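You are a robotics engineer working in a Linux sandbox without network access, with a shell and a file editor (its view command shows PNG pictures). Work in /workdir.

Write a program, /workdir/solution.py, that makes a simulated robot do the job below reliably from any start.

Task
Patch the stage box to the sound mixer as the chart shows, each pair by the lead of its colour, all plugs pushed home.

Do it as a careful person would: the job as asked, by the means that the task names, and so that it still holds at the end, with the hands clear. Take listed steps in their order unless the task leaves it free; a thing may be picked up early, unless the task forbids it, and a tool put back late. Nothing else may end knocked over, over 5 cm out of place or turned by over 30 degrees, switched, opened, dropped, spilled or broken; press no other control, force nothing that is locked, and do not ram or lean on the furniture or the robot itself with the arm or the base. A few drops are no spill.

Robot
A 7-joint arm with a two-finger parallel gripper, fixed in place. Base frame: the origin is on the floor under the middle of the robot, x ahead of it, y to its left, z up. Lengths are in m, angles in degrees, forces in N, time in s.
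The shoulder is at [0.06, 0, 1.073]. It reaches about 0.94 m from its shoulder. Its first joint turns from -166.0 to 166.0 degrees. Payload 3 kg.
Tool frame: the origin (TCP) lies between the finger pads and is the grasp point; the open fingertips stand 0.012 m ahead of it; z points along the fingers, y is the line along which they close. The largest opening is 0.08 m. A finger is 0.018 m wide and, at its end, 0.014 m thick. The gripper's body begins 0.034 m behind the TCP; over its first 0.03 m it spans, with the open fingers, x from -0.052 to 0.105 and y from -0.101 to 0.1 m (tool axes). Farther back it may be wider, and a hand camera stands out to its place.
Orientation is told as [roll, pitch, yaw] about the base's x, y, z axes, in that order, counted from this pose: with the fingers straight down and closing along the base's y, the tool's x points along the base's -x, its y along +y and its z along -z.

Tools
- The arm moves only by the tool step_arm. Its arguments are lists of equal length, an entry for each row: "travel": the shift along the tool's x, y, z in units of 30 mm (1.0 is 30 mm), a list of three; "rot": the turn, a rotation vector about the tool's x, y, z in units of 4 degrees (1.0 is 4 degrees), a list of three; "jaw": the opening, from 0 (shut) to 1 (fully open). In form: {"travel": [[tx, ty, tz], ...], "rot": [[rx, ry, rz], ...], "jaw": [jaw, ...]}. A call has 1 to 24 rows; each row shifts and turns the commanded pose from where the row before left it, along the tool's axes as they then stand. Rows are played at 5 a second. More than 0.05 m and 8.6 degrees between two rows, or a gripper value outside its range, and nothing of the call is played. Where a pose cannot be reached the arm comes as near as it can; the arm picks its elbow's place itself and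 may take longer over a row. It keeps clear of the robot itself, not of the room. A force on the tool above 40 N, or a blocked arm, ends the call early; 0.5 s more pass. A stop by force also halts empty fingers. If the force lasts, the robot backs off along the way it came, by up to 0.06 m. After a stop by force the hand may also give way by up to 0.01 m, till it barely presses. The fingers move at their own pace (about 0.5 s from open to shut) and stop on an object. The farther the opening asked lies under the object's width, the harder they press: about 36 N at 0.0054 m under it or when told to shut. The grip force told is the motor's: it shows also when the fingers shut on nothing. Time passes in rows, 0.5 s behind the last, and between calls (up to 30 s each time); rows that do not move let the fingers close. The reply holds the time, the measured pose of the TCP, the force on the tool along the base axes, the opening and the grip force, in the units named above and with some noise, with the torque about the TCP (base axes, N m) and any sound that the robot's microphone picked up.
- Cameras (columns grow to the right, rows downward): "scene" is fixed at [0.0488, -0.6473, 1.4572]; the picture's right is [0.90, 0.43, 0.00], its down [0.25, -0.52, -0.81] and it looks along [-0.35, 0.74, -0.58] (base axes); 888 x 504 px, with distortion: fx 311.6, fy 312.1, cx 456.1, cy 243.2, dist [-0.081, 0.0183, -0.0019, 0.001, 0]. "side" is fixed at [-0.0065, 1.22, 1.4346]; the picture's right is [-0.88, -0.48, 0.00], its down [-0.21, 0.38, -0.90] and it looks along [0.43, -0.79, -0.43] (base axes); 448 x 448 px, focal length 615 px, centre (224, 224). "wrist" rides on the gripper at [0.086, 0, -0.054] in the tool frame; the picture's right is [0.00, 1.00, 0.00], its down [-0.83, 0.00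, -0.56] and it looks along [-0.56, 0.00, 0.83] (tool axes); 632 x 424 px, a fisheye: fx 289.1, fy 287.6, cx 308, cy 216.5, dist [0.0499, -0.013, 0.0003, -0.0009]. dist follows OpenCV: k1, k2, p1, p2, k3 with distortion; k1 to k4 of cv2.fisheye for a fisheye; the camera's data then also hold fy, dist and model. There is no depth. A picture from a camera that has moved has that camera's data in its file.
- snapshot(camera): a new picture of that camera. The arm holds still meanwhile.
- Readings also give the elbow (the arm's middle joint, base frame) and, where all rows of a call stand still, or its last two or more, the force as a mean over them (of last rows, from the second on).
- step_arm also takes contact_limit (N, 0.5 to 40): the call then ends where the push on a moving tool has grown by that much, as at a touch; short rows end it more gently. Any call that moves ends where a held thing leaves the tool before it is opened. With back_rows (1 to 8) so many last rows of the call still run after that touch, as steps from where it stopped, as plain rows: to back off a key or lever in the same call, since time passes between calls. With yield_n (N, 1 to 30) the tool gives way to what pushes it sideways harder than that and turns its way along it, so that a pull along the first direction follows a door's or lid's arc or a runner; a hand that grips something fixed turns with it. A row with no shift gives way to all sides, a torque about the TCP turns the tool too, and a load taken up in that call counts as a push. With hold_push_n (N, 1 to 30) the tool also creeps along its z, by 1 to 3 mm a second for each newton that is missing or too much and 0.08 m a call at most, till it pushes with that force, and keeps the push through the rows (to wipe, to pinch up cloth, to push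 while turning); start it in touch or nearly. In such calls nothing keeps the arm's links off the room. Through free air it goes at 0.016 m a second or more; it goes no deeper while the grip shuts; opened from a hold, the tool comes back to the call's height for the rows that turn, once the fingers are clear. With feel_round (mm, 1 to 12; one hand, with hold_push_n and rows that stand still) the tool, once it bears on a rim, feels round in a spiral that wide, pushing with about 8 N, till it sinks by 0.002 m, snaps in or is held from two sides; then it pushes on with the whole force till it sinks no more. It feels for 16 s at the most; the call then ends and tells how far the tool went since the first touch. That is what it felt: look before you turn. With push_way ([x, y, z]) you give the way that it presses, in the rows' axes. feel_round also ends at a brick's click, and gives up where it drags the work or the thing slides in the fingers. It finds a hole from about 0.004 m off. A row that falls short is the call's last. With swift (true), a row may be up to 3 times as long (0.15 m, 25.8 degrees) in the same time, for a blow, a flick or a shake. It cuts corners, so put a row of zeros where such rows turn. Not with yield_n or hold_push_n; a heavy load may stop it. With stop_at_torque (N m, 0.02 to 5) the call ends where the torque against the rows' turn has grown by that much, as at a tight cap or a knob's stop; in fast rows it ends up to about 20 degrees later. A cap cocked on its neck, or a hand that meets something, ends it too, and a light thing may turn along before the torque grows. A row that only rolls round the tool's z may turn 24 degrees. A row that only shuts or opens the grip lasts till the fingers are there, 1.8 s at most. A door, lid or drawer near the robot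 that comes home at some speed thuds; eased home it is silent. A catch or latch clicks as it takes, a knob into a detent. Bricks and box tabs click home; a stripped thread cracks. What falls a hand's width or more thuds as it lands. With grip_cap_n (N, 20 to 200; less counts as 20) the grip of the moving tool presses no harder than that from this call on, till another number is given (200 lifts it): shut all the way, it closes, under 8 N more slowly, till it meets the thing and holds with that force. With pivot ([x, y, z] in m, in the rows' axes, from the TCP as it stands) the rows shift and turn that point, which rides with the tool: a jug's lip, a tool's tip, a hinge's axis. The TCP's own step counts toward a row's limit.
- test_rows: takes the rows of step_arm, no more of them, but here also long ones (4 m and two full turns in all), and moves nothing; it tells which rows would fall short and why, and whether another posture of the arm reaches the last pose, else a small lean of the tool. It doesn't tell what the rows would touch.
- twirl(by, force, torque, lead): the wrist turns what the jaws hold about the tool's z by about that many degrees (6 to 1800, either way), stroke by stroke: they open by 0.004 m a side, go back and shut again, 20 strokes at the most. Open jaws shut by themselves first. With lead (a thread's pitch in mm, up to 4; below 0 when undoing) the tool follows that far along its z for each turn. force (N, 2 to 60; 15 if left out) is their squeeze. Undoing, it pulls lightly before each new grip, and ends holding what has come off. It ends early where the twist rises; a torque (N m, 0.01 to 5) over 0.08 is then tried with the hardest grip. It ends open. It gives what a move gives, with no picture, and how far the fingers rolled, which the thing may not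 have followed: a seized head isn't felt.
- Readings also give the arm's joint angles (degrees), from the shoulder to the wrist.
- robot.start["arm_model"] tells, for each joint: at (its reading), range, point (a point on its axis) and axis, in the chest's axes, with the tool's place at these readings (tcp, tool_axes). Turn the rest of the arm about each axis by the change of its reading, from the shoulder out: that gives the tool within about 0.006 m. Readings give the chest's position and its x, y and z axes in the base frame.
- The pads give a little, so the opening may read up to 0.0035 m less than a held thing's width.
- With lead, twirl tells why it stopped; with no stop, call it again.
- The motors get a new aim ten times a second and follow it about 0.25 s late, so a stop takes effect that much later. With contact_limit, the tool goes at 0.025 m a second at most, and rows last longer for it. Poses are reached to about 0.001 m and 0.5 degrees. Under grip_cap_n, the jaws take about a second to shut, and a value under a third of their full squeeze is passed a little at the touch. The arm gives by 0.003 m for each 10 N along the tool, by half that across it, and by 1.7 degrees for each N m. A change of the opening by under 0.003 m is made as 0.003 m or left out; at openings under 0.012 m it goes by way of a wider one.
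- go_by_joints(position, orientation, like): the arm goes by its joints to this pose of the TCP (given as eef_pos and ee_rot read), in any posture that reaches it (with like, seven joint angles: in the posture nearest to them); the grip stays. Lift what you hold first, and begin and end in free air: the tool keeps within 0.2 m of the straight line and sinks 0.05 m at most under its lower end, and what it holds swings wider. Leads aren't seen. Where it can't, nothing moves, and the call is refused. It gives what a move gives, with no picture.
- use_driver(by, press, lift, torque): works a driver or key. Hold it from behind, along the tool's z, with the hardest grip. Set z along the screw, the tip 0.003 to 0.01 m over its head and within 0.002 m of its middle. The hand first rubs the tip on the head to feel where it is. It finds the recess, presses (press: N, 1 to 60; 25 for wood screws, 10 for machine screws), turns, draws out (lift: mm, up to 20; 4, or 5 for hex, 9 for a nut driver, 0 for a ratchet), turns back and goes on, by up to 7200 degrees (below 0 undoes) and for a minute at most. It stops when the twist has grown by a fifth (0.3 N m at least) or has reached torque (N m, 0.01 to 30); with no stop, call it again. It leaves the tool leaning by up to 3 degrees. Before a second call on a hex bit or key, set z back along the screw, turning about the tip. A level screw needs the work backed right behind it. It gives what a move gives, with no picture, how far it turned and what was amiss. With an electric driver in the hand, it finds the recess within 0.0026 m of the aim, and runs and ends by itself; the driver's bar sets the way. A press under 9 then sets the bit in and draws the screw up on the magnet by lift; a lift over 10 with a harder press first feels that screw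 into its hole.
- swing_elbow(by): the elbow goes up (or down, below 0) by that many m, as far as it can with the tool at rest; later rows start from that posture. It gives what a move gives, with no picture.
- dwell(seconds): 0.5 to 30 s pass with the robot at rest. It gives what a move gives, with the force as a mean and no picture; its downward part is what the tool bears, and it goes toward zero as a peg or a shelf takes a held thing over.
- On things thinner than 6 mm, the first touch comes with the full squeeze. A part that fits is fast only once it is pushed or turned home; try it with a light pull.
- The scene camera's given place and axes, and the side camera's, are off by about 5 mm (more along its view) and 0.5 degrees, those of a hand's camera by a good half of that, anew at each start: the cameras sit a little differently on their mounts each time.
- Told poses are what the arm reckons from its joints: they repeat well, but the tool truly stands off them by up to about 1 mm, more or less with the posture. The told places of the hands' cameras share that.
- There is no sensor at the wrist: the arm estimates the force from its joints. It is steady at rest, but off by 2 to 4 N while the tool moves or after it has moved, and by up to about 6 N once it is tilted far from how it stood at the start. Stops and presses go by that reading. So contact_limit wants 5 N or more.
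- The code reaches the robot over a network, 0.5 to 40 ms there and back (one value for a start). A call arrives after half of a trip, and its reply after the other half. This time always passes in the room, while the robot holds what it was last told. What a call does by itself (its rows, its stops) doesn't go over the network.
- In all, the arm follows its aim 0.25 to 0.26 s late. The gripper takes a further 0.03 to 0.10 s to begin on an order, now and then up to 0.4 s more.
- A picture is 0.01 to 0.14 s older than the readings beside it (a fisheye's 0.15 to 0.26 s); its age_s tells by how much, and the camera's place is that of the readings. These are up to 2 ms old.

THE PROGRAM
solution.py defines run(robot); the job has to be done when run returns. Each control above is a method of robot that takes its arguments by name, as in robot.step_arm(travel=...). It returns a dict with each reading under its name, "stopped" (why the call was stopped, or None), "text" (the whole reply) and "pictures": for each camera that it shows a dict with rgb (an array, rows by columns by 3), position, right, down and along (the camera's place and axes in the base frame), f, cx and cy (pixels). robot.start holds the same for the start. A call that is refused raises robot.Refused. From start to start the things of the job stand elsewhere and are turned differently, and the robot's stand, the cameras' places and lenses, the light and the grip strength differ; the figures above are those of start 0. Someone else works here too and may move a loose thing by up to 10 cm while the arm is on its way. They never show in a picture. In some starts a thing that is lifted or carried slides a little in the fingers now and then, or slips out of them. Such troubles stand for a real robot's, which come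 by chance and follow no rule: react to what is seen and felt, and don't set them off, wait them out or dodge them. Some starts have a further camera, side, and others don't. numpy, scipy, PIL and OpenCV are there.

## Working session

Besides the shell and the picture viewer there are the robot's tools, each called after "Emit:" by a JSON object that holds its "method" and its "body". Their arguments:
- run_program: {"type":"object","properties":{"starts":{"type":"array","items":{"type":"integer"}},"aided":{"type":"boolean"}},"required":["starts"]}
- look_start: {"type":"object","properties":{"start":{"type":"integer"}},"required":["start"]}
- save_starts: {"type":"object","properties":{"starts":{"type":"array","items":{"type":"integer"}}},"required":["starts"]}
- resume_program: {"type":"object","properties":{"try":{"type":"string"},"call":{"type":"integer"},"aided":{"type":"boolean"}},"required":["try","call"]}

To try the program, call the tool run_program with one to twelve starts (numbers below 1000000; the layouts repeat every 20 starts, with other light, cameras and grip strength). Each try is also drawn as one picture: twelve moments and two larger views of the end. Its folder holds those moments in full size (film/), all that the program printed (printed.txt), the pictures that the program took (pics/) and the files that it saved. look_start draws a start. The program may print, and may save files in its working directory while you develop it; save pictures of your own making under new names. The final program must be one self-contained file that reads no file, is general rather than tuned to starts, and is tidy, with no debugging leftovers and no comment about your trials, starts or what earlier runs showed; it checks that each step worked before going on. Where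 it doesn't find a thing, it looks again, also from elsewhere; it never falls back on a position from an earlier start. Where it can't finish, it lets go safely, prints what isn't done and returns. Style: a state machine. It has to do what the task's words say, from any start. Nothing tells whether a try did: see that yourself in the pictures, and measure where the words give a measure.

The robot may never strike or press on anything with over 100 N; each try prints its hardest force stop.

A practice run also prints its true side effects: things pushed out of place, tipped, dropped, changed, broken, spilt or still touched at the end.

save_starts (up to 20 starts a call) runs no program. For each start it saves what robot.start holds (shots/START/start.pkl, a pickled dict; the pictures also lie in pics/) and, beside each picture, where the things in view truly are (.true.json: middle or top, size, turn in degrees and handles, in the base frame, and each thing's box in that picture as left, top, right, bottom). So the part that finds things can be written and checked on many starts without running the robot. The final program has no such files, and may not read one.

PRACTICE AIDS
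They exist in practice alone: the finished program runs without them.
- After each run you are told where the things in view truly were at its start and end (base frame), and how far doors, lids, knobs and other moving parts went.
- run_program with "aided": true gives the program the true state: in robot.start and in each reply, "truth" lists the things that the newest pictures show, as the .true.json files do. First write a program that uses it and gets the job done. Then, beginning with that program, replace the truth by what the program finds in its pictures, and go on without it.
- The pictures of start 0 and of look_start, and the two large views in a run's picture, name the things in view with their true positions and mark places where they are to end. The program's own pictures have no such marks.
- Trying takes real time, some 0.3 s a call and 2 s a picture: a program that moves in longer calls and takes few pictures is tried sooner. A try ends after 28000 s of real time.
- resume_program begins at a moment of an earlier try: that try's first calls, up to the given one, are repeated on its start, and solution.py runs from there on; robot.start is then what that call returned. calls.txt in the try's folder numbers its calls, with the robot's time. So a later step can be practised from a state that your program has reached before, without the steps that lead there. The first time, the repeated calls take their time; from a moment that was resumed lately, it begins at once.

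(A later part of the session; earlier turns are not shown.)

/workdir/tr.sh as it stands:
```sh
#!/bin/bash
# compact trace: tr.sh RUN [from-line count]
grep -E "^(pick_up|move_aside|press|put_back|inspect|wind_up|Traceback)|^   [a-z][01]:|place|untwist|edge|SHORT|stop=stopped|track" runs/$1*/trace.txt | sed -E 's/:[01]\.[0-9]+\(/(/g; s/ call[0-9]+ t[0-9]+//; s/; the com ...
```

```bash
cd /workdir && cat src/g_job.py src/z_debug.py
```

```text
# --------------------------------------------------------------------------
# The job, as a state machine: each state does one step and returns the next
# --------------------------------------------------------------------------

class Job:
    def __init__(self, robot):
        self.arm = Arm(robot)
        self.table = None
        self.views = []           # of the boxes, while they are surveyed
        self.glimpse = None
        self.end = None           # the end that is being worked on: (colour, box number)
        self.grasp = None
        self.held = None          # the plug in the fingers, in the tool frame
        self.hole = None          # where the hole of its socket was seen
        self.draw_out = False     # whether a plug is moved aside so as to take up its cord's slack
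        self.proud = None         # how far a plug in its socket is from home
        self.snapped = set()      # the ends that were heard to snap in
        self.home = set()         # the ends that were home when last seen
        self.tries = Counter()

    def run(self):
        state = self.look_round
        while state is not None:
            try:
                state = state()
            except self.arm.robot.Refused as refusal:
                print("The robot refused a call:", refusal)
                state = self.wind_up if self.spent("refusals", 3) else self.let_go

    def spent(self, what, limit):
        """Count one more try at something, and tell whether that is one too many."""
        self.tries[what] += 1
        return self.tries[what] > limit

    # ---- moves that several states use

    def travel(self, pose, opening=None):
        """Take the empty hand to a pose, over everything that is on the table."""
        floor = (self.table.height if self.table else USUAL_TABLE_HEIGHT) + TRAVEL_HEIGHT
        if self.arm.position[2] < floor - 0.005:
            self.arm.move(self.arm.within_reach(self.arm.pose.at_height(floor)), step=0.025)
        if opening is not None:
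            self.arm.asked_opening = opening
        over = self.arm.within_reach(pose.at_height(max(floor, pose.position[2])))
        stopped = self.arm.move(over, step=0.045, turn=8)
        if not stopped and self.arm.is_twisted() and abs(pose.lean) < 25:
            self.arm.move(self.arm.within_reach(over.at_height(floor + 0.12)), step=0.045)
            self.arm.untwist()
            stopped = self.arm.move(over, step=0.045)
        return stopped or (self.arm.move(pose, step=0.025) if pose.position[2] < floor else None)

    def reach_over(self, pose, opening):
        """Like `travel`, but by the direct way if the hand is nearly there."""
        if flat_distance(self.arm.position, pose.position) > 0.06 or abs(wrap(self.arm.pose.yaw - pose.yaw)) > 35:
            return self.travel(pose, opening)
        self.arm.asked_opening = opening
        return self.arm.move(pose, step=0.015)

    def look_from(self, box, across, out, height, turn=0.0, lean=0.0):
        """A view from a place given in a box's own axes."""
        position = box.middle + across * box.right - out * box.inward + (height - SOCKET_HEIGHT) * UP
        self.travel(self.arm.within_reach(Pose(position, box.yaw + turn, lean)), FULL_OPENING)
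        self.arm.wait()
        return self.arm.look()

    def in_room(self, plug):
        """A plug given in the tool frame, in the base frame."""
        return Plug(plug.colour, self.arm.position + self.arm.axes @ plug.centre, self.arm.axes @ plug.axis, plug.score)

    def in_hand(self, plug):
        """A plug given in the base frame, in the tool frame."""
        return Plug(plug.colour, (plug.centre - self.arm.position) @ self.arm.axes, plug.axis @ self.arm.axes, plug.score)

    # ---- states: the boxes and the chart

    def look_round(self):
        """Look for the blue stage box, turning farther aside each time."""
        turns = (0, -45, 45, -90, 90, -20, 20, -135, 135)
        if self.spent("looks round", len(turns)):
            return self.wind_up
        ahead = yaw_of(np.array(self.arm.robot.start["eef_pos"]) - self.arm.shoulder)
        yaw = float(np.clip(ahead + turns[self.tries["looks round"] - 1], -150, 150))
        position = self.arm.shoulder + 0.5 * heading(yaw)
        for _ in range(2):
            self.arm.move(Pose(np.array([*position[:2], USUAL_TABLE_HEIGHT + 0.33]), yaw, 5), step=0.045, turn=8)
            self.glimpse = glimpse_stage_box(self.arm.look(), self.arm.shoulder)
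            if self.glimpse is None:
                return self.look_round
            yaw = yaw_of(self.glimpse.middle - self.arm.shoulder)
            position = self.arm.shoulder + heading(yaw) * np.clip(
                flat_distance(self.glimpse.middle, self.arm.shoulder) - 0.15, 0.35, 0.62)
        return self.survey_boxes

    def survey_boxes(self):
        """Measure both rows of sockets, and with them the camera's error on its mount."""
        self.views = [self.look_from(self.glimpse, 0, 0.13, 0.18, lean=30)]
        stage = find_row(self.views[0], self.glimpse)
        if stage is None:
            return self.look_round
        for side in (1, -1):
            guess = Box(stage.middle + side * 1.2 * BOX_LENGTH * stage.right, stage.yaw)
            self.views.append(self.look_from(guess, 0, 0.12, 0.16, lean=30))
            mixer = find_row(self.views[-1], guess)
            if mixer is not None:
                break
        else:
            return self.look_round
        from_above = []
        for box in (mixer, stage):
            for side in (1, -1):
                self.views.append(self.look_from(box, 0.03 * side, 0.06, 0.13, turn=32 * side, lean=20))
            from_above.insert(0, self.look_from(box, 0, 0.1, 0.2, lean=-15))
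        boxes = [stage, mixer]
        for search in (0.009, 0.005, 0.003):
            boxes, self.arm.mount_error, miss = calibrate(self.views + from_above, boxes, self.arm.mount_error, search)
        if miss > 0.7:
            self.arm.mount_error = np.zeros(6)
            return self.look_round
        self.table = Table(self.arm, boxes, [top_marks(view, box) for view, box in zip(from_above, boxes)])
        return self.study_chart

    def study_chart(self):
        """Read the chart against the labels on the boxes, from one place after another."""
        labels = [read_labels(self.views, box) for box in self.table.boxes]
        places = [(0, 0.0, 0.24, 0, 48), (0.06, -0.02, 0.27, 0, 44), (-0.06, -0.02, 0.27, 0, 44),
                  (0, 0.04, 0.22, 0, 52), (0.15, 0.0, 0.25, 0, 48), (-0.15, 0.0, 0.25, 0, 48)]
        for place in places:
            chart = read_chart(self.look_from(self.table.front, *place), self.table.boxes, labels)
            if chart is not None:
                self.table.sockets = {(colour, box): pair[box] for colour, pair in chart.items() for box in (0, 1)}
                return self.scan
        return self.look_round

    # ---- states: which plug is next

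    def pending(self):
        """The ends that are still to be plugged in, in the order of their turns.

        They go from the gap between the boxes outward, so that no plug is carried across a seated cord.
        Of two that are as far from the gap, the one nearer to the table's edge is made fast first.
        """
        table = self.table

        def turn(end):
            from_gap = np.argsort(np.argsort([flat_distance(table.boxes[end[1]].socket(index), table.front.middle)
                                              for index in range(SOCKETS)]))[table.sockets[end]]
            from_edge = table.from_edge(table.loose[end].centre) if table.edge and end in table.loose else 0.0
            return self.tries["failed", end] // 4, from_gap, from_edge

        return sorted((end for end in table.sockets if end not in table.seated and self.tries["failed", end] < 12), key=turn)

    def scan(self):
        """Find the loose plugs, with more views as long as the next one is missing."""
        table = self.table
        if not self.pending():
            return self.inspect
        near = np.sign(table.front.local(self.arm.position)[0]) or 1.0
        places = [(0.2 * near, 0.1, 0.2, 0, -15), (-0.2 * near, 0.1, 0.2, 0, -15), (-0.36 * near, 0.08, 0.2, 0, -15),
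                  (0, 0.1, 0.2, 0, -15), (0.36 * near, 0.08, 0.2, 0, -15),
                  (0.18 * near, 0.08, 0.14, 0, 10), (-0.18 * near, 0.08, 0.14, 0, 10),
                  (-0.16, 0.14, 0.2, 70, -15), (0.16, 0.14, 0.2, -70, -15)]
        table.maps, sightings = [], []
        for across, *stance in places:
            view = self.look_from(table.front, across, *stance)
            table.track_boxes(view)
            middle = table.front.middle + across * table.front.right - 0.14 * table.front.inward
            table.maps.append(table.map(view, middle, 0.56, 0.42))
            for plug in (plug for colour in COLOURS for plug in table.maps[-1].find_plugs(colour)):
                plug.score *= 1 - 0.5 * max(flat_distance(plug.centre, view.position) - 0.1, 0)
                sightings.append(plug)
            self.assign(sightings, 0.62)
            wanted = table.sockets if table.edge is None else self.pending()[:1]
            if len(table.maps) >= 2 and all(end in table.loose for end in wanted):
                break
        else:
            self.assign(sightings, 0.5)
        if table.edge is None:
            outermost = max([table.front.local(plug.centre)[1] for plug in table.loose.values()] + [0.15])
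            table.edge = find_edge([table_map.view for table_map in table.maps], table.front, outermost - 0.04)
        return self.choose

    def assign(self, sightings, least_score):
        """Pair the plugs that were seen with the ends that still need one."""
        table = self.table
        table.loose = {}
        for colour in COLOURS:
            ends = [(colour, box) for box in (0, 1) if (colour, box) not in table.seated]
            plugs = distinct(plug for plug in sightings if plug.colour == colour and plug.score > least_score)
            ways = np.array([[flat_distance(plug.centre, table.socket(end)) ** 2 for end in ends]
                             for plug in plugs[:len(ends)]])
            if ways.size:
                table.loose.update((ends[e], plugs[p]) for p, e in zip(*linear_sum_assignment(ways)))

    def choose(self):
        """Settle on a plug, and on whether it or another one must be moved aside first."""
        table, pending = self.table, self.pending()
        next_ends = [end for k, end in enumerate(pending) if all(earlier[1] != end[1] for earlier in pending[:k])]
        for end, choosy in [(end, True) for end in next_ends] + [(end, False) for end in pending]:
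            if end not in table.loose:
                continue
            chores = [(partner_of(end), True)] if table.slack(end) > 0.08 else []
            chores += [(other, False) for other in table.in_the_way(end)]
            chores = [chore for chore in chores if self.tries["chores", end, chore] < 3]
            for chore in chores:
                if self.plan_move(*chore):
                    self.tries["chores", end, chore] += 1
                    return self.move_aside
            if chores and choosy:
                continue
            grasp = table.side_grasp(table.loose[end], end, SPARE)
            if (grasp is None or self.tries["picks", end] >= 2) and self.plan_move(end, False):
                return self.move_aside
            if grasp is not None:
                self.end, self.grasp = end, grasp
                return self.pick_up
        return self.inspect if self.spent("idle scans", 3) else self.scan

    def plan_move(self, end, draw_out):
        """Get ready to move this end's plug aside.  Tells whether there is a grasp and a place for that."""
        self.end, self.draw_out = end, draw_out
        self.grasp = self.table.any_grasp(self.table.loose[end], SPARE / 2)
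        return self.grasp is not None and self.table.free_place(end, self.grasp, draw_out) is not None

    def failed(self, state):
        """Count a failure against the end in hand, and go on with a state."""
        self.tries["failed", self.end] += 1
        return state

    # ---- states: taking a plug

    def close_up(self, pose):
        """Measure the chosen plug from a pose over it: (the plug, a map of its surroundings), or None."""
        guess = self.table.loose[self.end]
        if self.travel(pose, self.grasp.opening):
            return None
        view = self.arm.look()
        near = self.table.map(view, guess.centre, 0.2, 0.2)
        plugs = [plug for plug in near.find_plugs(guess.colour)
                 if plug.score > 0.35 and flat_distance(plug.centre, guess.centre) < 0.025 and plug.axis @ guess.axis > 0.8]
        if not plugs:
            return None
        lying = fit_plug(plugs[0], view, np.array([0.002, 0.002, 1e-5, 6.0, 0.01]))
        raised = fit_plug(plugs[0], view, np.array([0.003, 0.003, 0.003, 6.0, 3.0]))
        return (raised if raised.centre[2] > lying.centre[2] + 0.0015 and raised.score > lying.score else lying), near

    def descend(self, pose):
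        """Lower the open fingers, gently at the last.  Tells whether they got there."""
        self.arm.move(pose.shifted(0.02 * UP), step=0.015)
        self.arm.move(pose, step=0.0025, contact_limit=9)
        return self.arm.is_at(pose)

    def pick_up(self):
        """Take the plug by its flanks, lift it and see how it sits in the fingers."""
        table, arm = self.table, self.arm
        self.tries["picks", self.end] += 1
        found = self.close_up(self.grasp.pose.shifted(HOVER * UP))
        grasp = found and table.side_grasp(found[0], self.end)
        if not grasp:
            return self.failed(self.scan)
        plug, near = found
        pose = grasp.pose
        reach = np.arange(0.0105, grasp.opening / 2 + 0.016, 0.001)
        swept = pose.position + grid(np.linspace(-0.01, 0.01, 9), [*-reach, *reach]) @ [plug.axis, pose.axes[:, 1]]
        if (sample(near.clutter, near.sheet.cells(swept)) > 0.6).mean() > 0.02:
            pose = pose.at_height(max(pose.position[2], table.height + FINGERTIP + 2 * CORD_RADIUS - 0.0003))
        self.grasp, arm.asked_opening = Grasp(plug, pose, grasp.opening, grasp.room), grasp.opening
        if not self.descend(pose):
            return self.failed(self.let_go)
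        centre = (plug.centre - arm.position) @ arm.axes * [1, 0, 1]
        self.held = Plug(plug.colour, centre, unit(plug.axis @ arm.axes * [1, 0, 1]))
        arm.grip(0.0, grip_cap_n=200)
        if not grasp.fits(arm.opening):
            return self.failed(self.let_go)
        stopped = arm.move(arm.within_reach(pose.at_height(table.height + CARRY_HEIGHT)), step=0.015)
        return self.failed(self.put_back) if stopped or not self.measure_held(arm.look()) else self.carry

    def measure_held(self, view):
        """Fit the plug in the fingers anew.  Tells whether it is there and sits well enough to be plugged in."""
        if not self.grasp.fits(self.arm.opening):
< truncated lines 280-291 >
... found and table.any_grasp(found[0])
        place = grasp and table.free_place(self.end, grasp, self.draw_out)
        if not place:
            return self.failed(self.scan)
        self.grasp = grasp
        if self.reach_over(grasp.pose.shifted(HOVER * UP), grasp.opening) or not self.descend(grasp.pose):
            return self.failed(self.let_go)
        arm.grip(0.0, grip_cap_n=20)
        high = table.height + 0.06
        clear = grasp.pose.shifted(0.03 * unit(place.position - grasp.pose.position)).at_height(high)
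        if not grasp.fits(arm.opening) or arm.move(grasp.pose.shifted(0.008 * UP), clear, place.at_height(high),
                                                   place.shifted(0.015 * UP), step=0.012, turn=4):
            return self.failed(self.let_go)
        arm.move(place.shifted(0.001 * UP), step=0.003, contact_limit=7)
        self.tries["picks", self.end] = 0
        return self.failed(self.let_go) if self.spent(("moves", self.end), 2) else self.let_go

    # ---- states: plugging in

    def entry_pose(self, socket, gap):
        """The hand's pose with the held plug in line with a socket and its tip `gap` before it."""
        axis, box = self.held.axis, self.table.boxes[self.end[1]]
        pose = Pose(socket - gap * box.inward, box.yaw - np.degrees(np.arcsin(axis[1])),
                    np.degrees(np.arctan2(axis[2], -axis[0])))
        return pose.shifted(-pose.axes @ self.held.point(PIN_END))

    def carry(self):
        """Bring the plug before its socket."""
        pose = self.entry_pose(self.table.socket(self.end), 0.027)
        if (self.arm.move(pose.at_height(self.table.height + CARRY_HEIGHT), step=0.02, turn=6)
                or self.arm.move(pose, step=0.005, contact_limit=12)):
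            return self.failed(self.put_back)
        return self.aim

    def aim(self):
        """Measure the pin and the socket's ring in one picture, and put the tip before the hole."""
        arm, box = self.arm, self.table.boxes[self.end[1]]
        view = arm.look()
        if not self.measure_held(view):
            return self.failed(self.put_back)
        plug, socket = self.in_room(self.held), self.table.socket(self.end)
        hidden = np.maximum(view.fingers, view.cover([plug.solid(BOOT_END, BARREL_HALF, BARREL_RADIUS),
                                                      plug.solid(BARREL_HALF, PIN_END, PIN_RADIUS)]))
        pixel = locate_ring(view, box, socket, 0.005, hidden)
        if pixel is None and self.tries["failed", self.end] == 0:
            return self.failed(self.put_back)
        self.hole = socket if pixel is None else view.hit(pixel, socket, box.inward)
        arm.move(self.entry_pose(self.hole, 0.008), step=0.008)
        arm.move(self.entry_pose(self.hole, 0.003))
        return self.insert

    def depth(self):
        """How far the held plug's tip is in its socket."""
        return (self.in_room(self.held).point(PIN_END) - self.hole) @ self.table.boxes[self.end[1]].inward

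    def insert(self):
        """Enter the hole gently, feeling for it if need be, and push the plug in."""
        arm, inward = self.arm, self.table.boxes[self.end[1]].inward
        arm.heard = ""
        arm.shift((0.01 - self.depth()) * inward, step=0.001, contact_limit=12)
        if self.depth() < 0.004:
            arm.wait(3, hold_push_n=10, feel_round=4, push_way=(inward @ arm.axes).tolist())
        if self.depth() < 0.004:
            arm.shift(-0.03 * inward, step=0.005)
            return self.failed(self.put_back) if self.spent(("aims", self.end), 1) else self.aim
        arm.shift((HOME_DEPTH - 0.007 - self.depth()) * inward, step=0.002, contact_limit=15)
        self.push_home(HOME_DEPTH + 0.003 - self.depth())
        return self.release

    def push_home(self, way):
        """Push on by small steps and stop soon after the snap, lest the box be shoved along."""
        arm, inward = self.arm, self.table.boxes[self.end[1]].inward
        start, steps_after_snap = arm.position, 0
        for _ in range(24):
            steps_after_snap += "snap" in arm.heard
            if (arm.opening < 0.006 or arm.shift(0.0012 * inward) or steps_after_snap == 3
                    or (arm.position - start) @ inward > way or -inward @ arm.reading["wrist_force"] > 32):
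                break
        if "snap" in arm.heard:
            self.snapped.add(self.end)

    def release(self):
        """Open the fingers and draw them up."""
        self.arm.grip(0.022)
        self.held = None
        self.arm.move(self.arm.pose.shifted(0.025 * UP), step=0.015)
        return self.check

    def gap(self, end, view):
        """How far a plug in its socket is from home, or None if it isn't seen there."""
        home = self.table.seated_plug(end)
        slack = np.array([0.003, 0.0007, 0.0005, 1.0, 0.5])
        plug = max((fit_plug(Plug(end[0], home.point(-proud), home.axis), view, slack, pin=False)
                    for proud in (0.003, 0.018)), key=lambda plug: plug.score)
        return float((home.centre - plug.centre) @ home.axis) if plug.score > 0.6 else None

    def check(self):
        """See from above whether the plug is home."""
        arm, table, end = self.arm, self.table, self.end
        over = table.seated_plug(end).point(-0.01) + 0.065 * UP
        self.reach_over(arm.within_reach(Pose(over, table.boxes[end[1]].yaw, table.lean_for(end))), 0.022)
        self.proud = self.gap(end, arm.look())
        self.home.discard(end)
        if self.proud is None:
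            table.seated.discard(end)
            self.snapped.discard(end)
            return self.failed(self.scan)
        table.seated.add(end)
        pressed = self.tries["presses", end] > 0
        if self.proud < HOME_TOLERANCE * (1 + pressed * (end in self.snapped)) and (pressed or end in self.snapped):
            self.home.add(end)
            return self.scan
        return self.scan if self.spent(("presses", end), 4) else self.press

    def press(self):
        """Push a plug home by the back of its barrel, with the fingers nearly shut round its boot."""
        arm, table = self.arm, self.table
        home, lead_in = table.seated_plug(self.end), 0.004
        behind = home.point(-self.proud - BARREL_HALF - lead_in - FINGER_HALF_WIDTH)
        pose = Pose(behind + (FINGERTIP - 0.007) * UP, home.yaw, table.lean_for(self.end))
        if self.descend(pose):
            arm.grip(0.0095)
            arm.heard = ""
            arm.shift((lead_in - 0.001) * home.axis)
            self.push_home(max(self.proud, 0) + 0.004)
            arm.shift(-0.008 * home.axis, step=0.004)
        return self.release

    def inspect(self):
        """Look at every socket once more, as one lead may have tugged at another."""
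        table = self.table
        for number, box in enumerate(table.boxes):
            table.track_boxes(self.look_from(box, 0, 0.1, 0.2, lean=-15))
            for half in (-1, 1):
                view = self.look_from(table.boxes[number], 0.06 * half, 0.025, TRAVEL_HEIGHT, lean=4)
                for end in sorted(table.seated):
                    if end[1] == number and (table.sockets[end] - (SOCKETS - 1) / 2) * half > 0:
                        gap = self.gap(end, view)
                        if (gap is None or gap > HOME_TOLERANCE) and not self.spent(("doubts", end), 1):
                            self.end = end
                            return self.check
        return self.wind_up

    # ---- states: when a step has failed, and the end

    def put_back(self):
        """Lay a held plug on the table."""
        arm = self.arm
        if arm.opening > 0.004 and self.held is not None:
            pose = self.grasp.pose
            if not arm.move(arm.pose.at_height(self.table.height + CARRY_HEIGHT),
                            pose.at_height(self.table.height + CARRY_HEIGHT), pose.shifted(0.02 * UP), step=0.02):
                arm.move(pose.shifted(0.003 * UP), step=0.003, contact_limit=7)
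        return self.let_go

    def let_go(self):
        """Open the fingers a little and draw them up."""
        arm = self.arm
        arm.grip(max(arm.opening + 0.012, 0.026) if arm.asked_opening == 0 else arm.asked_opening)
        arm.move(arm.within_reach(arm.pose.shifted(0.04 * UP)), step=0.012)
        self.held = None
        return self.scan if self.table is not None and self.table.sockets else self.look_round

    def wind_up(self):
        """Take the hand clear, and tell what isn't done."""
        if self.table is not None:
            front = self.table.front
            self.travel(Pose(front.middle - 0.16 * front.inward + 0.22 * UP, front.yaw), FULL_OPENING)
        if self.table is None or not self.table.sockets:
            print("Not done: no lead is plugged in, as the boxes or the chart could not be made out.")
        elif len(self.home) == len(self.table.sockets):
            print("All leads are plugged in as the chart shows.")
        else:
            for colour, box in sorted(set(self.table.sockets) - self.home):
                print(f"Not done: the {colour} lead is not home in the {('stage box', 'mixer')[box]}.")
        return None


def run(robot):
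    Job(robot).run()


# ---------------- debug only ----------------
import copy, pickle, time, traceback
np.set_printoptions(precision=4, suppress=True, linewidth=200)
LOG = []; LINES = []
STOP_AFTER = None
def say(*a): LINES.append(" ".join(str(x) for x in a))
def mm(v): return np.round(np.asarray(v) * 1000, 1).tolist()
_look = Arm.look
def look(self):
    v = _look(self); LOG.append(dict(reading={k: x for k, x in self.reading.items() if k not in ('pictures', 'text','truth')}, mount=self.mount_error.copy(), state=CUR[0], end=CUR[1], truth=TRUTH[0]))
    say(f"  pic {len(LOG)}"); return v
Arm.look = look
CUR = [None, None]; TRUTH = [None]; NCALL = [0]
_play = Arm.play
def play(self, travel, rot, **o):
    r = _play(self, travel, rot, **o); x = self.reading
    F = np.array(x['wrist_force'])
    if QUIET[0] is not None: QUIET[0].append(x); return r
    if r or 'grip_cap_n' in o or 'feel_round' in o or x.get('heard') or np.linalg.norm(F) > 8 or 'short' in x['text']:
        say(f"  call{NCALL[0]} t{x['t']:.0f} {o} F{x['wrist_force']} op{x['opening']} rot{x['ee_rot']} heard={x.get('heard')} stop={r}", 'SHORT' if 'short' in x['text'] else '')
    return r
Arm.play = play
_unt = Arm.untwist
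def untwist(self):
    a = self.reading['joint angles']; t = self.reading['t']; _unt(self); say('  untwist', a, self.reading['joint angles'], round(self.reading['t'] - t, 1), self.reading['stopped'])
Arm.untwist = untwist
_free = Table.free_place
def free_place(self, end, g, d):
    t = time.process_time(); p = _free(self, end, g, d)
    if CUR[0] != 'choose' or p is None: say('  place', end, d, f"grasp op{g.opening} yaw{wrap(g.pose.yaw - self.front.yaw):.0f} lean{g.pose.lean} room{g.room*1000:.1f} ->", None if p is None else (mm(self.front.local(p.position)[:2]), round(wrap(p.yaw - self.front.yaw))), f"{time.process_time() - t:.1f}s")
    return p
Table.free_place = free_place
_fit = fit_plug
def fit_plug(g, view, slack, pin=True):
    p = _fit(g, view, slack, pin); side = unit(np.cross(UP, g.axis)); d = p.centre - g.centre
    say(f"  fit {p.colour} d{mm([d @ g.axis, d @ side, d[2]])} yaw{wrap(p.yaw - g.yaw):.1f} slope{p.slope:.1f} z{p.centre[2]:.4f} s{p.score:.2f}")
    LOG[-1].setdefault('fits', []).append((copy.deepcopy(g.__dict__), copy.deepcopy(p.__dict__), slack)); return p
_gap = Job.gap
def gap(self, end, view):
    d = _gap(self, end, view); say(f"  gap {end} {d if d is None else round(d * 1000, 1)} heard={self.arm.heard}"); return d
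Job.gap = gap
_push = Job.push_home
def push_home(self, way):
    QUIET[0] = []; inward = self.table.boxes[self.end[1]].inward; p0 = self.arm.position; d0 = self.depth() if self.held else 0
    _push(self, way); R = QUIET[0]; QUIET[0] = None
    say(f"  push from {d0 * 1000:.1f} way {way * 1000:.1f}:", ' '.join(f"{(np.array(x['eef_pos']) - p0) @ inward * 1000:.1f}/{-inward @ x['wrist_force']:.0f}{'*' if x.get('heard') else ''}" for x in R), 'grip', R[-1]['grip_force'])
Job.push_home = push_home
QUIET = [None]
_track = track_box
def track_box(view, box, marks):
    f = _track(view, box, marks); e = [0, 5]
    if f is None or np.abs(f.socket(e) - box.socket(e)).max() > 0.0007: say('  track', None if f is None else (mm(box.local(f.socket(e))[:, :2] - box.local(box.socket(e))[:, :2])))
    return f
class Rob:
    def __init__(s, r): s.r = r; s.start = r.start; s.Refused = r.Refused
    def __getattr__(s, n):
        f = getattr(s.r, n)
        def g(**k):
            x = f(**k); NCALL[0] += 1
            if n == 'snapshot': TRUTH[0] = x.get('truth')
            return x
        return g
def run(robot):
    job = Job(Rob(robot)); t0 = time.process_time(); short = []
    def wrap_state(name):
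        f = getattr(Job, name)
        def g(self):
            CUR[:] = name, self.end
            say(f"{name} {self.end if name not in ('scan', 'choose') else ''} call{NCALL[0]} t{self.arm.reading['t']:.0f}")
            n = f(self); T = self.table
            if name == 'survey_boxes' and T: say('  ', T.boxes, mm(self.arm.mount_error[:3]), np.degrees(self.arm.mount_error[3:]))
            if name == 'study_chart': say('  ', T.sockets)
            if name == 'scan':
                if T.edge is not None and not hasattr(T,'said'): T.said = say('   edge', mm(T.front.local(T.edge.middle)[1]), T.edge.yaw)
                say('  ', ' '.join(f"{e[0][0]}{e[1]}:{p.score:.2f}({T.front.local(p.centre)[0]*1000:.0f},{T.front.local(p.centre)[1]*1000:.0f},{wrap(p.yaw-T.front.yaw):.0f})" for e, p in T.loose.items()))
            if name == 'aim' and self.held: say('  held', mm(self.held.centre), self.held.axis, 'hole', mm(self.hole - T.socket(self.end)) if hasattr(self, 'hole') else '')
            if T and LOG: LOG[-1]['table'] = dict(boxes=[(b.middle, b.yaw) for b in T.boxes], sockets=dict(T.sockets), seated=set(T.seated), loose={e: p.__dict__.copy() for e, p in T.loose.items()})
            if name in ('pick_up', 'move_aside', 'put_back', 'press') : short.append(f"{'dr' if name == 'move_aside' and self.draw_out else name[:2] if name != 'pick_up' else ''}{self.end[0][0]}{self.end[1]}" + ('' if n.__name__ == 'carry' or name != 'pick_up' else '!'))
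            if name == STOP_AFTER: return self.wind_up
            return n
        g.__name__ = name
        setattr(Job, name, g)
    for name in STATES: 
        if hasattr(Job, name): wrap_state(name)
    try: job.run()
    except Exception: say(traceback.format_exc()); print(traceback.format_exc()[-600:])
    print(' '.join(short), f"| pics {len(LOG)} calls {NCALL[0]} cpu {time.process_time() - t0:.0f}")
    pickle.dump(LOG, open('log.pkl', 'wb')); open('trace.txt', 'w').write("\n".join(LINES))
STATES = "look_round survey_boxes study_chart scan choose pick_up move_aside carry aim insert release check press inspect put_back let_go wind_up".split()
```

Emit:
{"method": "run_program", "body": {"starts": [0,3,2,4], "aided": true}}

```text
start 0: the program ran to its end; ended at 819 s after 634 calls; force stops 0; side effects: none; picture: runs/012_start0/film.png
truly, at the start (base frame, m): red lead middle [0.538, 0.246, 0.743]; red plug middle [0.546, 0.536, 0.747], turned 178.0 degrees; red plug middle [0.531, -0.044, 0.747], turned -2.0 degrees; yellow lead middle [0.421, 0.11, 0.743]; yellow plug middle [0.43, 0.4, 0.747], turned 176.0 degrees; yellow plug middle [0.412, -0.18, 0.747], turned 2.0 degrees; green lead middle [0.611, 0.271, 0.743]; green plug middle [0.619, 0.561, 0.747], turned 177.0 degrees; green plug middle [0.617, -0.018, 0.747], turned 5.0 degrees; blue lead middle [0.468, 0.087, 0.744]; blue plug middle [0.481, 0.376, 0.747], turned 0.0 degrees; blue plug middle [0.459, -0.202, 0.747], turned -177.0 degrees; white lead middle [0.583, 0.093, 0.743]; white plug middle [0.604, 0.382, 0.747], turned -3.0 degrees; white plug middle [0.558, -0.196, 0.747], turned 175.0 degrees; orange lead middle [0.461, 0.205, 0.744]
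truly, at the end (base frame, m): red lead middle [0.508, 0.252, 0.756]; red plug middle [0.631, 0.432, 0.78], turned -82.0 degrees; red plug middle [0.634, 0.081, 0.78], turned 93.0 degrees; yellow lead middle [0.492, 0.252, 0.757]; yellow plug middle [0.635, 0.392, 0.78], turned -79.0 degrees; yellow plug middle [0.633, 0.121, 0.78], turned 114.0 degrees; green lead middle [0.527, 0.177, 0.755]; green plug middle [0.638, 0.352, 0.78], turned -84.0 degrees; green plug middle [0.635, 0.001, 0.78], turned -93.0 degrees; blue lead middle [0.512, 0.13, 0.757]; blue plug middle [0.642, 0.312, 0.78], turned 93.0 degrees; blue plug middle [0.636, -0.039, 0.78], turned 94.0 degrees; white lead middle [0.566, 0.114, 0.755]; white plug middle [0.646, 0.272, 0.78], turned -32.0 degrees; white plug middle [0.634, 0.041, 0.78], turned -88.0 degrees; orange lead middle [0.505, 0.075, 0.758]
All leads are plugged in as the chart shows.
dry0 y1 dro1 o0 r1 mow0 w0 b0 mog1 w1 g1 pug1 g1 mog0 g0 y0 b1 o1 r0 | pics 109 calls 634 cpu 42

start 3: the program ran to its end; ended at 892 s after 685 calls; force stops 1, the hardest at 40 N; side effects: none; picture: runs/012_start3/film.png
truly, at the start (base frame, m): red lead middle [0.422, 0.549, 0.743]; red plug middle [0.224, 0.761, 0.747], turned -137.0 degrees; red plug middle [0.621, 0.339, 0.747], turned 44.0 degrees; yellow lead middle [0.416, 0.385, 0.743]; yellow plug middle [0.204, 0.583, 0.747], turned -135.0 degrees; yellow plug middle [0.628, 0.188, 0.747], turned 51.0 degrees; green lead middle [0.459, 0.566, 0.743]; green plug middle [0.258, 0.775, 0.747], turned -137.0 degrees; green plug middle [0.661, 0.358, 0.747], turned 45.0 degrees; blue lead middle [0.475, 0.431, 0.744]; blue plug middle [0.255, 0.62, 0.747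], turned 44.0 degrees; blue plug middle [0.689, 0.236, 0.747], turned -132.0 degrees; white lead middle [0.539, 0.449, 0.743]; white plug middle [0.339, 0.659, 0.747], turned 53.0 degrees; white plug middle [0.74, 0.24, 0.747], turned 56.0 degrees; orange lead middle [0.387, 0.49, 0.743]
truly, at the end (base frame, m): red lead middle [0.391, 0.513, 0.758]; red plug middle [0.369, 0.72, 0.78], turned -34.0 degrees; red plug middle [0.6, 0.472, 0.78], turned -48.0 degrees; yellow lead middle [0.387, 0.494, 0.758]; yellow plug middle [0.402, 0.697, 0.78], turned -32.0 degrees; yellow plug middle [0.573, 0.5, 0.78], turned 156.0 degrees; green lead middle [0.454, 0.466, 0.757]; green plug middle [0.435, 0.674, 0.78], turned -34.0 degrees; green plug middle [0.656, 0.414, 0.78], turned -47.0 degrees; blue lead middle [0.481, 0.424, 0.761]; blue plug middle [0.467, 0.651, 0.78], turned 142.0 degrees; blue plug middle [0.683, 0.385, 0.78], turned 137.0 degrees; white lead middle [0.504, 0.414, 0.757]; white plug middle [0.5, 0.628, 0.78], turned -33.0 degrees; white plug middle [0.628, 0.442, 0.78], turned -47.0 degrees; orange lead middle [0.523, 0.382, 0.759]
All leads are plugged in as the chart shows.
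dry0 y1 dro1 o0 mor1 mor1 r1 mow0 w0 b0 mog1 mow1 w1 mog1 mog1 g1 mog0 g0 y0 b1 o1 r0 | pics 119 calls 685 cpu 51

start 2: the program ran to its end; ended at 834 s after 656 calls; force stops 0; side effects: none; picture: runs/012_start2/film.png
truly, at the start (base frame, m): red lead middle [0.372, 0.528, 0.743]; red plug middle [0.174, 0.74, 0.747], turned -137.0 degrees; red plug middle [0.571, 0.318, 0.747], turned 44.0 degrees; yellow lead middle [0.401, 0.326, 0.744]; yellow plug middle [0.211, 0.542, 0.747], turned -125.0 degrees; yellow plug middle [0.607, 0.13, 0.747], turned 58.0 degrees; green lead middle [0.485, 0.492, 0.743]; green plug middle [0.28, 0.697, 0.747], turned -135.0 degrees; green plug middle [0.692, 0.289, 0.747], turned 46.0 degrees; blue lead middle [0.468, 0.336, 0.743]; blue plug middle [0.271, 0.549, 0.747], turned 51.0 degrees; blue plug middle [0.666, 0.124, 0.747], turned -139.0 degrees; white lead middle [0.549, 0.391, 0.743]; white plug middle [0.336, 0.587, 0.747], turned 56.0 degrees; white plug middle [0.763, 0.195, 0.747], turned 60.0 degrees; orange lead middle [0.331, 0.419, 0.743]
truly, at the end (base frame, m): red lead middle [0.353, 0.493, 0.757]; red plug middle [0.322, 0.688, 0.78], turned -44.0 degrees; red plug middle [0.578, 0.464, 0.78], turned 136.0 degrees; yellow lead middle [0.348, 0.475, 0.757]; yellow plug middle [0.351, 0.66, 0.78], turned -42.0 degrees; yellow plug middle [0.55, 0.493, 0.78], turned -63.0 degrees; green lead middle [0.42, 0.447, 0.754]; green plug middle [0.379, 0.633, 0.78], turned -44.0 degrees; green plug middle [0.633, 0.405, 0.78], turned -51.0 degrees; blue lead middle [0.444, 0.394, 0.761]; blue plug middle [0.408, 0.605, 0.78], turned 119.0 degrees; blue plug middle [0.66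, 0.376, 0.78], turned -49.0 degrees; white lead middle [0.454, 0.382, 0.756]; white plug middle [0.437, 0.577, 0.78], turned -42.0 degrees; white plug middle [0.605, 0.434, 0.78], turned -47.0 degrees; orange lead middle [0.482, 0.345, 0.758]
All leads are plugged in as the chart shows.
dro1 dro1 dry0 y1 o0 r1 mow0 w0 b0 w1 mog1 g1 mog0 g0 y0 b1 o1 r0 | pics 107 calls 656 cpu 43

start 4: the program ran to its end; ended at 945 s after 702 calls; force stops 0; side effects: none; picture: runs/012_start4/film.png
truly, at the start (base frame, m): red lead middle [0.346, 0.512, 0.743]; red plug middle [0.137, 0.712, 0.747], turned -134.0 degrees; red plug middle [0.557, 0.312, 0.747], turned 47.0 degrees; yellow lead middle [0.43, 0.303, 0.743]; yellow plug middle [0.225, 0.509, 0.747], turned -137.0 degrees; yellow plug middle [0.635, 0.099, 0.747], turned 47.0 degrees; green lead middle [0.399, 0.579, 0.743]; green plug middle [0.23, 0.808, 0.747], turned 26.0 degrees; green plug middle [0.594, 0.365, 0.747], turned -143.0 degrees; blue lead middle [0.427, 0.417, 0.743]; blue plug middle [0.218, 0.618, 0.747], turned 55.0 degrees; blue plug middle [0.636, 0.216, 0.747], turned -136.0 degrees; white lead middle [0.484, 0.472, 0.743]; white plug middle [0.257, 0.652, 0.747], turned 59.0 degrees; white plug middle [0.711, 0.292, 0.747], turned -139.0 degrees; orange lead middle [0.273, 0.504, 0.743]
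truly, at the end (base frame, m): red lead middle [0.314, 0.524, 0.757]; red plug middle [0.291, 0.738, 0.78], turned -49.0 degrees; red plug middle [0.524, 0.478, 0.78], turned -48.0 degrees; yellow lead middle [0.3, 0.514, 0.758]; yellow plug middle [0.317, 0.707, 0.78], turned -48.0 degrees; yellow plug middle [0.496, 0.506, 0.78], turned -63.0 degrees; green lead middle [0.364, 0.475, 0.761]; green plug middle [0.343, 0.677, 0.78], turned 132.0 degrees; green plug middle [0.58, 0.42, 0.78], turned -46.0 degrees; blue lead middle [0.411, 0.424, 0.76]; blue plug middle [0.369, 0.646, 0.78], turned -24.0 degrees; blue plug middle [0.608, 0.392, 0.78], turned -48.0 degrees; white lead middle [0.423, 0.414, 0.759]; white plug middle [0.395, 0.616, 0.78], turned -47.0 degrees; white plug middle [0.552, 0.449, 0.78], turned -46.0 degrees; orange lead middle [0.426, 0.383, 0.759]
All leads are plugged in as the chart shows.
dry0 y1 dro1 o0 mor1 r1 mow0 w0 b0 mog1 mow1 w1 g1 pug1 g1! mog1 g1 mog0 g0 moy0 y0 b1 o1 r0 | pics 124 calls 702 cpu 52
```

```bash
cd /workdir && sed -n 274,296p src/g_job.py
```

```text
        stopped = arm.move(arm.within_reach(pose.at_height(table.height + CARRY_HEIGHT)), step=0.015)
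        return self.failed(self.put_back) if stopped or not self.measure_held(arm.look()) else self.carry

    def measure_held(self, view):
        """Fit the plug in the fingers anew.  Tells whether it is there and sits well enough to be plugged in."""
        if not self.grasp.fits(self.arm.opening):
            return False
        guess = self.in_room(self.held)
        plug = fit_plug(guess, view, np.array([0.003, 0.0007, 0.0015, 1.0, 3.0]))
        self.held = self.in_hand(plug)
        return plug.score > 0.4 and self.held.centre[2] < FINGERTIP

    def move_aside(self):
        """Take the plug in any way that there is room for, and lay it where it can be taken by its flanks."""
        table, arm = self.table, self.arm
        over = table.loose[self.end].centre - 0.02 * table.front.inward + 0.07 * UP
        found = self.close_up(arm.within_reach(Pose(over, table.front.yaw)))
        grasp = found and table.any_grasp(found[0])
        place = grasp and table.free_place(self.end, grasp, self.draw_out)
        if not place:
            return self.failed(self.scan)
        self.grasp = grasp
        if self.reach_over(grasp.pose.shifted(HOVER * UP), grasp.opening) or not self.descend(grasp.pose):
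```

View /workdir/runs/012_start3/film.png

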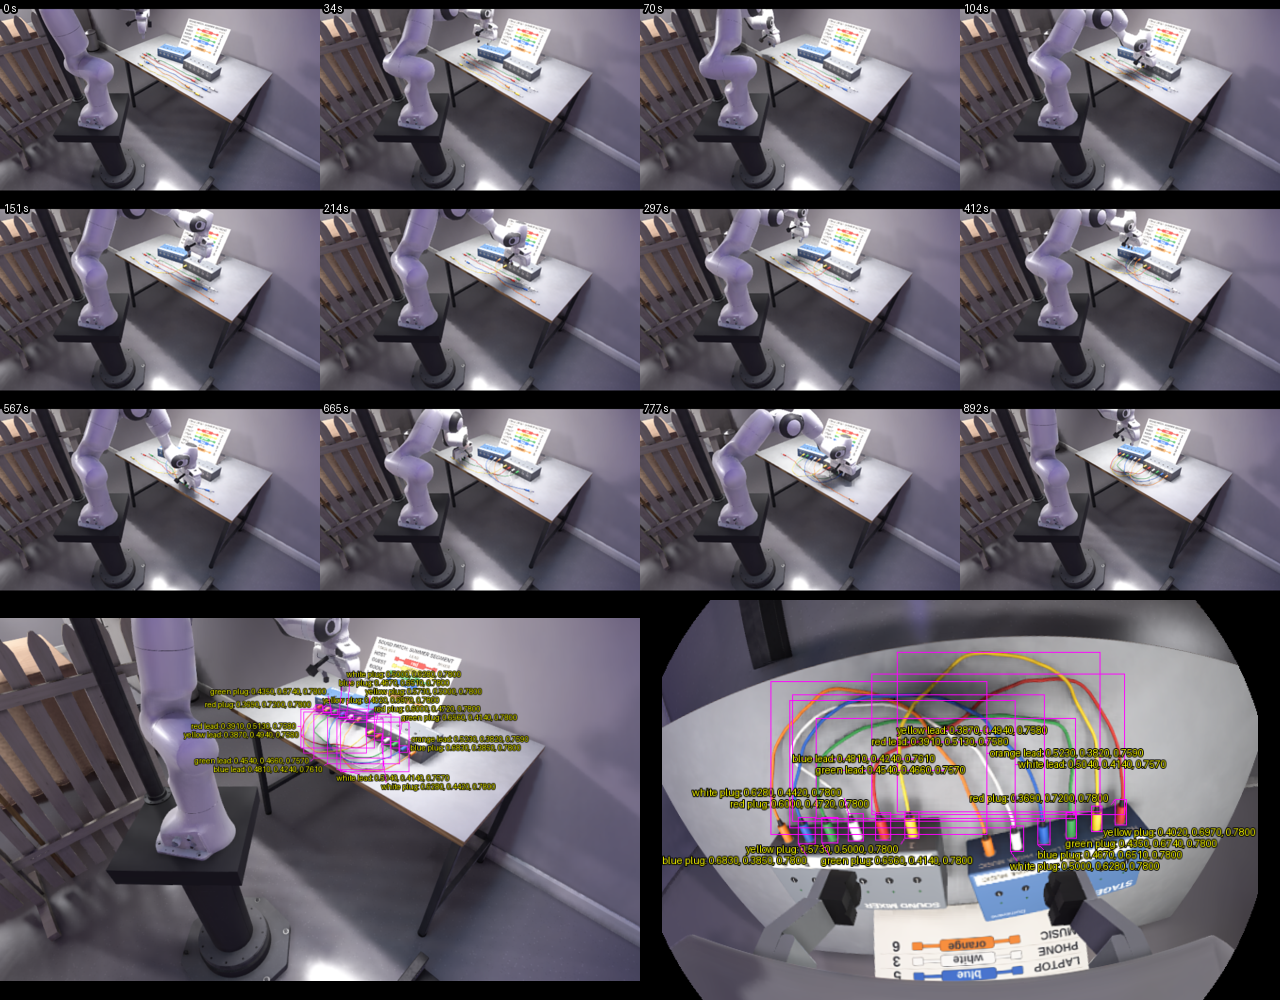

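```bash
cd /workdir && cat t15.py; python3 t15.py 012_start0 012_start3 012_start2 012_start4; ./tr.sh 012_start3 200
```

```text
from common_dev import *
from core import *
import sys
for run in sys.argv[1:]:
    d=glob.glob(f'runs/{run}*')[0]; L=[None]+pickle.load(open(d+'/log.pkl','rb'))
    T=None; out=[]
    for i in range(1,len(L)):
        l=L[i]; T=l.get('table',T)
        if l['state'] in('release','check') and l['truth']:
            e=l['end']; box=Box(*T['boxes'][e[1]]); s=box.socket(T['sockets'][e])
            c=[np.array(t['centre']) for t in l['truth'] if t['name']==e[0]+' plug']
            c=[p for p in c if np.linalg.norm(p-s)<0.04]
            if c:
                tip=(c[0]-s)@box.inward+0.035
                f=l.get('fits'); g=(Box(*T['boxes'][e[1]]).socket(T['sockets'][e])+(HOME_DEPTH-PIN_END)*box.inward-max(f,key=lambda x:x[1]['score'])[1]['centre'])@box.inward
                out.append(f"{e[0][0]}{e[1]} true{tip*1000:.1f} seen{(HOME_DEPTH-g)*1000:.1f}")
    print(run,' | '.join(out))
012_start0 y1 true29.9 seen30.5 | r1 true30.2 seen31.0 | w0 true30.1 seen31.1 | b0 true29.9 seen31.0 | w1 true29.6 seen31.7 | g1 true29.9 seen31.3 | g0 true29.7 seen30.8 | y0 true29.5 seen31.5 | b1 true30.3 seen30.9 | r0 true30.2 seen30.8
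012_start3 y1 true29.9 seen30.4 | r1 true29.8 seen30.8 | w0 true30.1 seen29.9 | b0 true30.6 seen30.6 | w1 true30.4 seen30.7 | g1 true30.3 seen30.5 | g0 true30.5 seen30.8 | y0 true30.4 seen30.4 | b1 true30.2 seen31.3 | r0 true30.3 seen31.5
012_start2 y1 true34.2 seen34.5 | r1 true31.5 seen32.5 | w0 true30.3 seen31.4 | b0 true29.8 seen30.6 | w1 true30.7 seen32.8 | g1 true30.8 seen32.0 | g0 true32.2 seen32.1 | y0 true30.4 seen30.5 | b1 true30.0 seen30.5 | r0 true31.2 seen32.2
012_start4 y1 true29.9 seen30.4 | r1 true29.7 seen30.1 | w0 true30.0 seen31.8 | b0 true30.4 seen30.7 | w1 true30.2 seen30.4 | g1 true30.7 seen30.9 | g0 true30.2 seen30.2 | y0 true30.0 seen30.1 | b1 true29.7 seen29.1 | r0 true31.0 seen30.7
   edge 246.3 44.98929046702372
   r1(199,77,-87) r0(-362,118,93) o1(223,159,-88) o0(-336,161,93) y0(-235,244,97) y1(322,167,-81) g0(-351,83,92) g1(209,35,-86) b0(-231,182,96) b1(323,90,-80) w0(-210,90,82) w1(353,47,-84)
move_aside ('yellow', 0)
  place ('yellow', 0) True grasp op0.044 yaw8 lean0 room43.0 -> ([-373.2, 235.2], 6) 0.4s
   r1(199,77,-85) r0(-361,118,93) o0(-335,160,94) o1(223,159,-88) y1(184,185,-81) y0(-375,235,95) g0(-350,83,93) g1(209,35,-86) b0(-231,182,95) b1(323,89,-79) w0(-207,91,85) w1(353,47,-84)
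pick_up ('yellow', 1)
   r1(199,78,-86) r0(-361,118,93) o1(224,162,-85) o0(-337,160,89) y0(-378,237,93) g0(-350,83,92) g1(209,34,-85) b0(-231,179,94) b1(323,86,-80) w0(-208,92,84) w1(352,48,-84)
move_aside ('orange', 1)
  place ('orange', 1) True grasp op0.044 yaw2 lean0 room43.0 -> ([421.4, 141.7], 2) 0.5s
   r0(-362,119,92) r1(199,76,-86) o0(-137,155,95) o1(423,142,-85) y0(-378,236,94) g1(209,35,-86) g0(-351,83,92) b1(323,86,-79) b0(-231,180,95) w0(-209,91,86) w1(352,47,-84)
pick_up ('orange', 0)
   r1(198,78,-87) r0(-362,119,92) o1(436,142,-85) y0(-378,237,93) g0(-351,83,92) g1(208,35,-86) b1(324,86,-70) b0(-227,179,91) w0(-209,91,84) w1(352,47,-84)
move_aside ('red', 1)
  place ('red', 1) False grasp op0.044 yaw2 lean0 room23.2 -> ([197.1, 160.2], -6) 0.1s
  {'grip_cap_n': 20} F[0.3, 1.4, 1.4] op0.0429 rot[0.1, 0.0, 40.4] heard=None stop=stopped in row 1: the force on the tool passed its limit at 40 N (the readings are from after the stop)
   r0(-362,119,93) r1(199,77,-80) o1(437,142,-85) y0(-379,237,95) g0(-350,83,95) g1(209,34,-86) b1(324,86,-69) b0(-227,180,95) w0(-208,96,101) w1(352,47,-84)
move_aside ('red', 1)
  place ('red', 1) False grasp op0.044 yaw3 lean0 room25.9 -> ([198.7, 175.1], -6) 0.1s
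   r1(203,177,-111) r0(-338,118,95) o1(436,142,-85) y0(-378,237,90) g0(-351,83,92) g1(209,34,-85) b0(-228,179,90) b1(325,86,-69) w0(-208,93,87) w1(352,47,-84)
pick_up ('red', 1)
  {'contact_limit': 15} F[-1.4, 0.0, -0.7] op0.0128 rot[0.1, -5.7, 43.0] heard=None stop=stopped in row 8: the force on the tool changed by as much as was asked
   r0(-365,128,97) o1(428,144,-83) y0(-378,236,93) g0(-351,83,95) g1(209,35,-85) b0(-228,178,91) b1(325,85,-69) w0(-208,90,85) w1(351,47,-84)
move_aside ('white', 0)
  place ('white', 0) False grasp op0.044 yaw3 lean0 room14.9 -> ([-203.1, 131.9], 8) 0.1s
   r0(-365,126,99) o1(427,143,-85) y0(-378,237,92) g0(-350,83,92) g1(209,35,-85) b0(-228,179,92) b1(324,85,-69) w0(-202,135,100) w1(352,47,-86)
pick_up ('white', 0)
   r0(-364,126,99) o1(428,143,-83) y0(-378,236,94) g0(-351,83,92) g1(209,35,-87) b1(324,84,-71) b0(-228,178,91) w1(371,45,-89)
pick_up ('blue', 0)
  {'contact_limit': 15} F[-1.6, -0.9, 0.2] op0.0128 rot[-0.3, -3.4, 54.9] heard=None stop=stopped in row 7: the force on the tool changed by as much as was asked
   r0(-364,127,97) o1(428,143,-84) y0(-378,237,92) g0(-351,83,92) g1(210,35,-86) b1(340,82,-69) w1(371,45,-91)
move_aside ('green', 1)
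  place ('green', 1) False grasp op0.044 yaw5 lean18 room5.3 -> ([197.8, 180.0], -9) 0.2s
   r0(-364,126,98) o1(428,143,-85) y0(-378,237,93) g0(-337,83,92) g1(200,178,-110) b1(340,82,-67) w1(371,44,-91)
move_aside ('white', 1)
  place ('white', 1) False grasp op0.044 yaw-2 lean0 room10.0 -> ([408.8, 22.3], 5) 0.3s
   r0(-364,127,99) o1(428,143,-84) y0(-378,237,93) g0(-334,85,93) g1(197,178,-130) b1(340,82,-69) w1(412,21,-84)
pick_up ('white', 1)
   r0(-365,126,99) o1(428,143,-82) y0(-378,237,92) g0(-328,82,92) g1(198,178,-127) b1(339,83,-65)
move_aside ('green', 1)
  place ('green', 1) False grasp op0.044 yaw-35 lean0 room46.0 -> ([228.5, 172.0], -6) 0.2s
   r0(-364,126,98) o1(428,144,-82) y0(-378,237,90) g0(-324,80,95) g1(215,188,-125) b1(339,83,-63)
move_aside ('green', 1)
  place ('green', 1) False grasp op0.044 yaw-35 lean0 room43.0 -> ([228.5, 172.0], -6) 0.2s
   r0(-364,126,98) o1(428,143,-85) y0(-378,237,94) g0(-313,79,90) g1(229,174,-94) b1(340,82,-65)
pick_up ('green', 1)
  {'contact_limit': 15} F[0.6, 0.0, 2.5] op0.0125 rot[0.0, -8.4, 43.7] heard=None stop=stopped in row 8: the force on the tool changed by as much as was asked
   r0(-364,126,99) o1(426,143,-82) y0(-378,237,91) g0(-299,79,86) b1(339,83,-64)
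move_aside ('green', 0)
  place ('green', 0) False grasp op0.044 yaw-6 lean18 room12.3 -> ([-302.7, 187.6], 7) 0.2s
   r0(-365,126,98) o1(425,143,-82) y0(-378,237,92) g0(-304,181,95) b1(338,84,-63)
pick_up ('green', 0)
   r0(-364,126,96) o1(425,143,-82) y0(-378,237,93) b1(338,83,-63)
pick_up ('yellow', 0)
   r0(-364,126,97) o1(425,144,-81) b1(339,83,-64)
pick_up ('blue', 1)
   r0(-364,126,96) o1(425,143,-82)
pick_up ('orange', 1)
  track [[1.3, 0.6], [1.2, -2.4]]
   r0(-364,126,95)
pick_up ('red', 0)
   r0(-364,126,95)
inspect ('red', 0)
wind_up ('red', 0)
```

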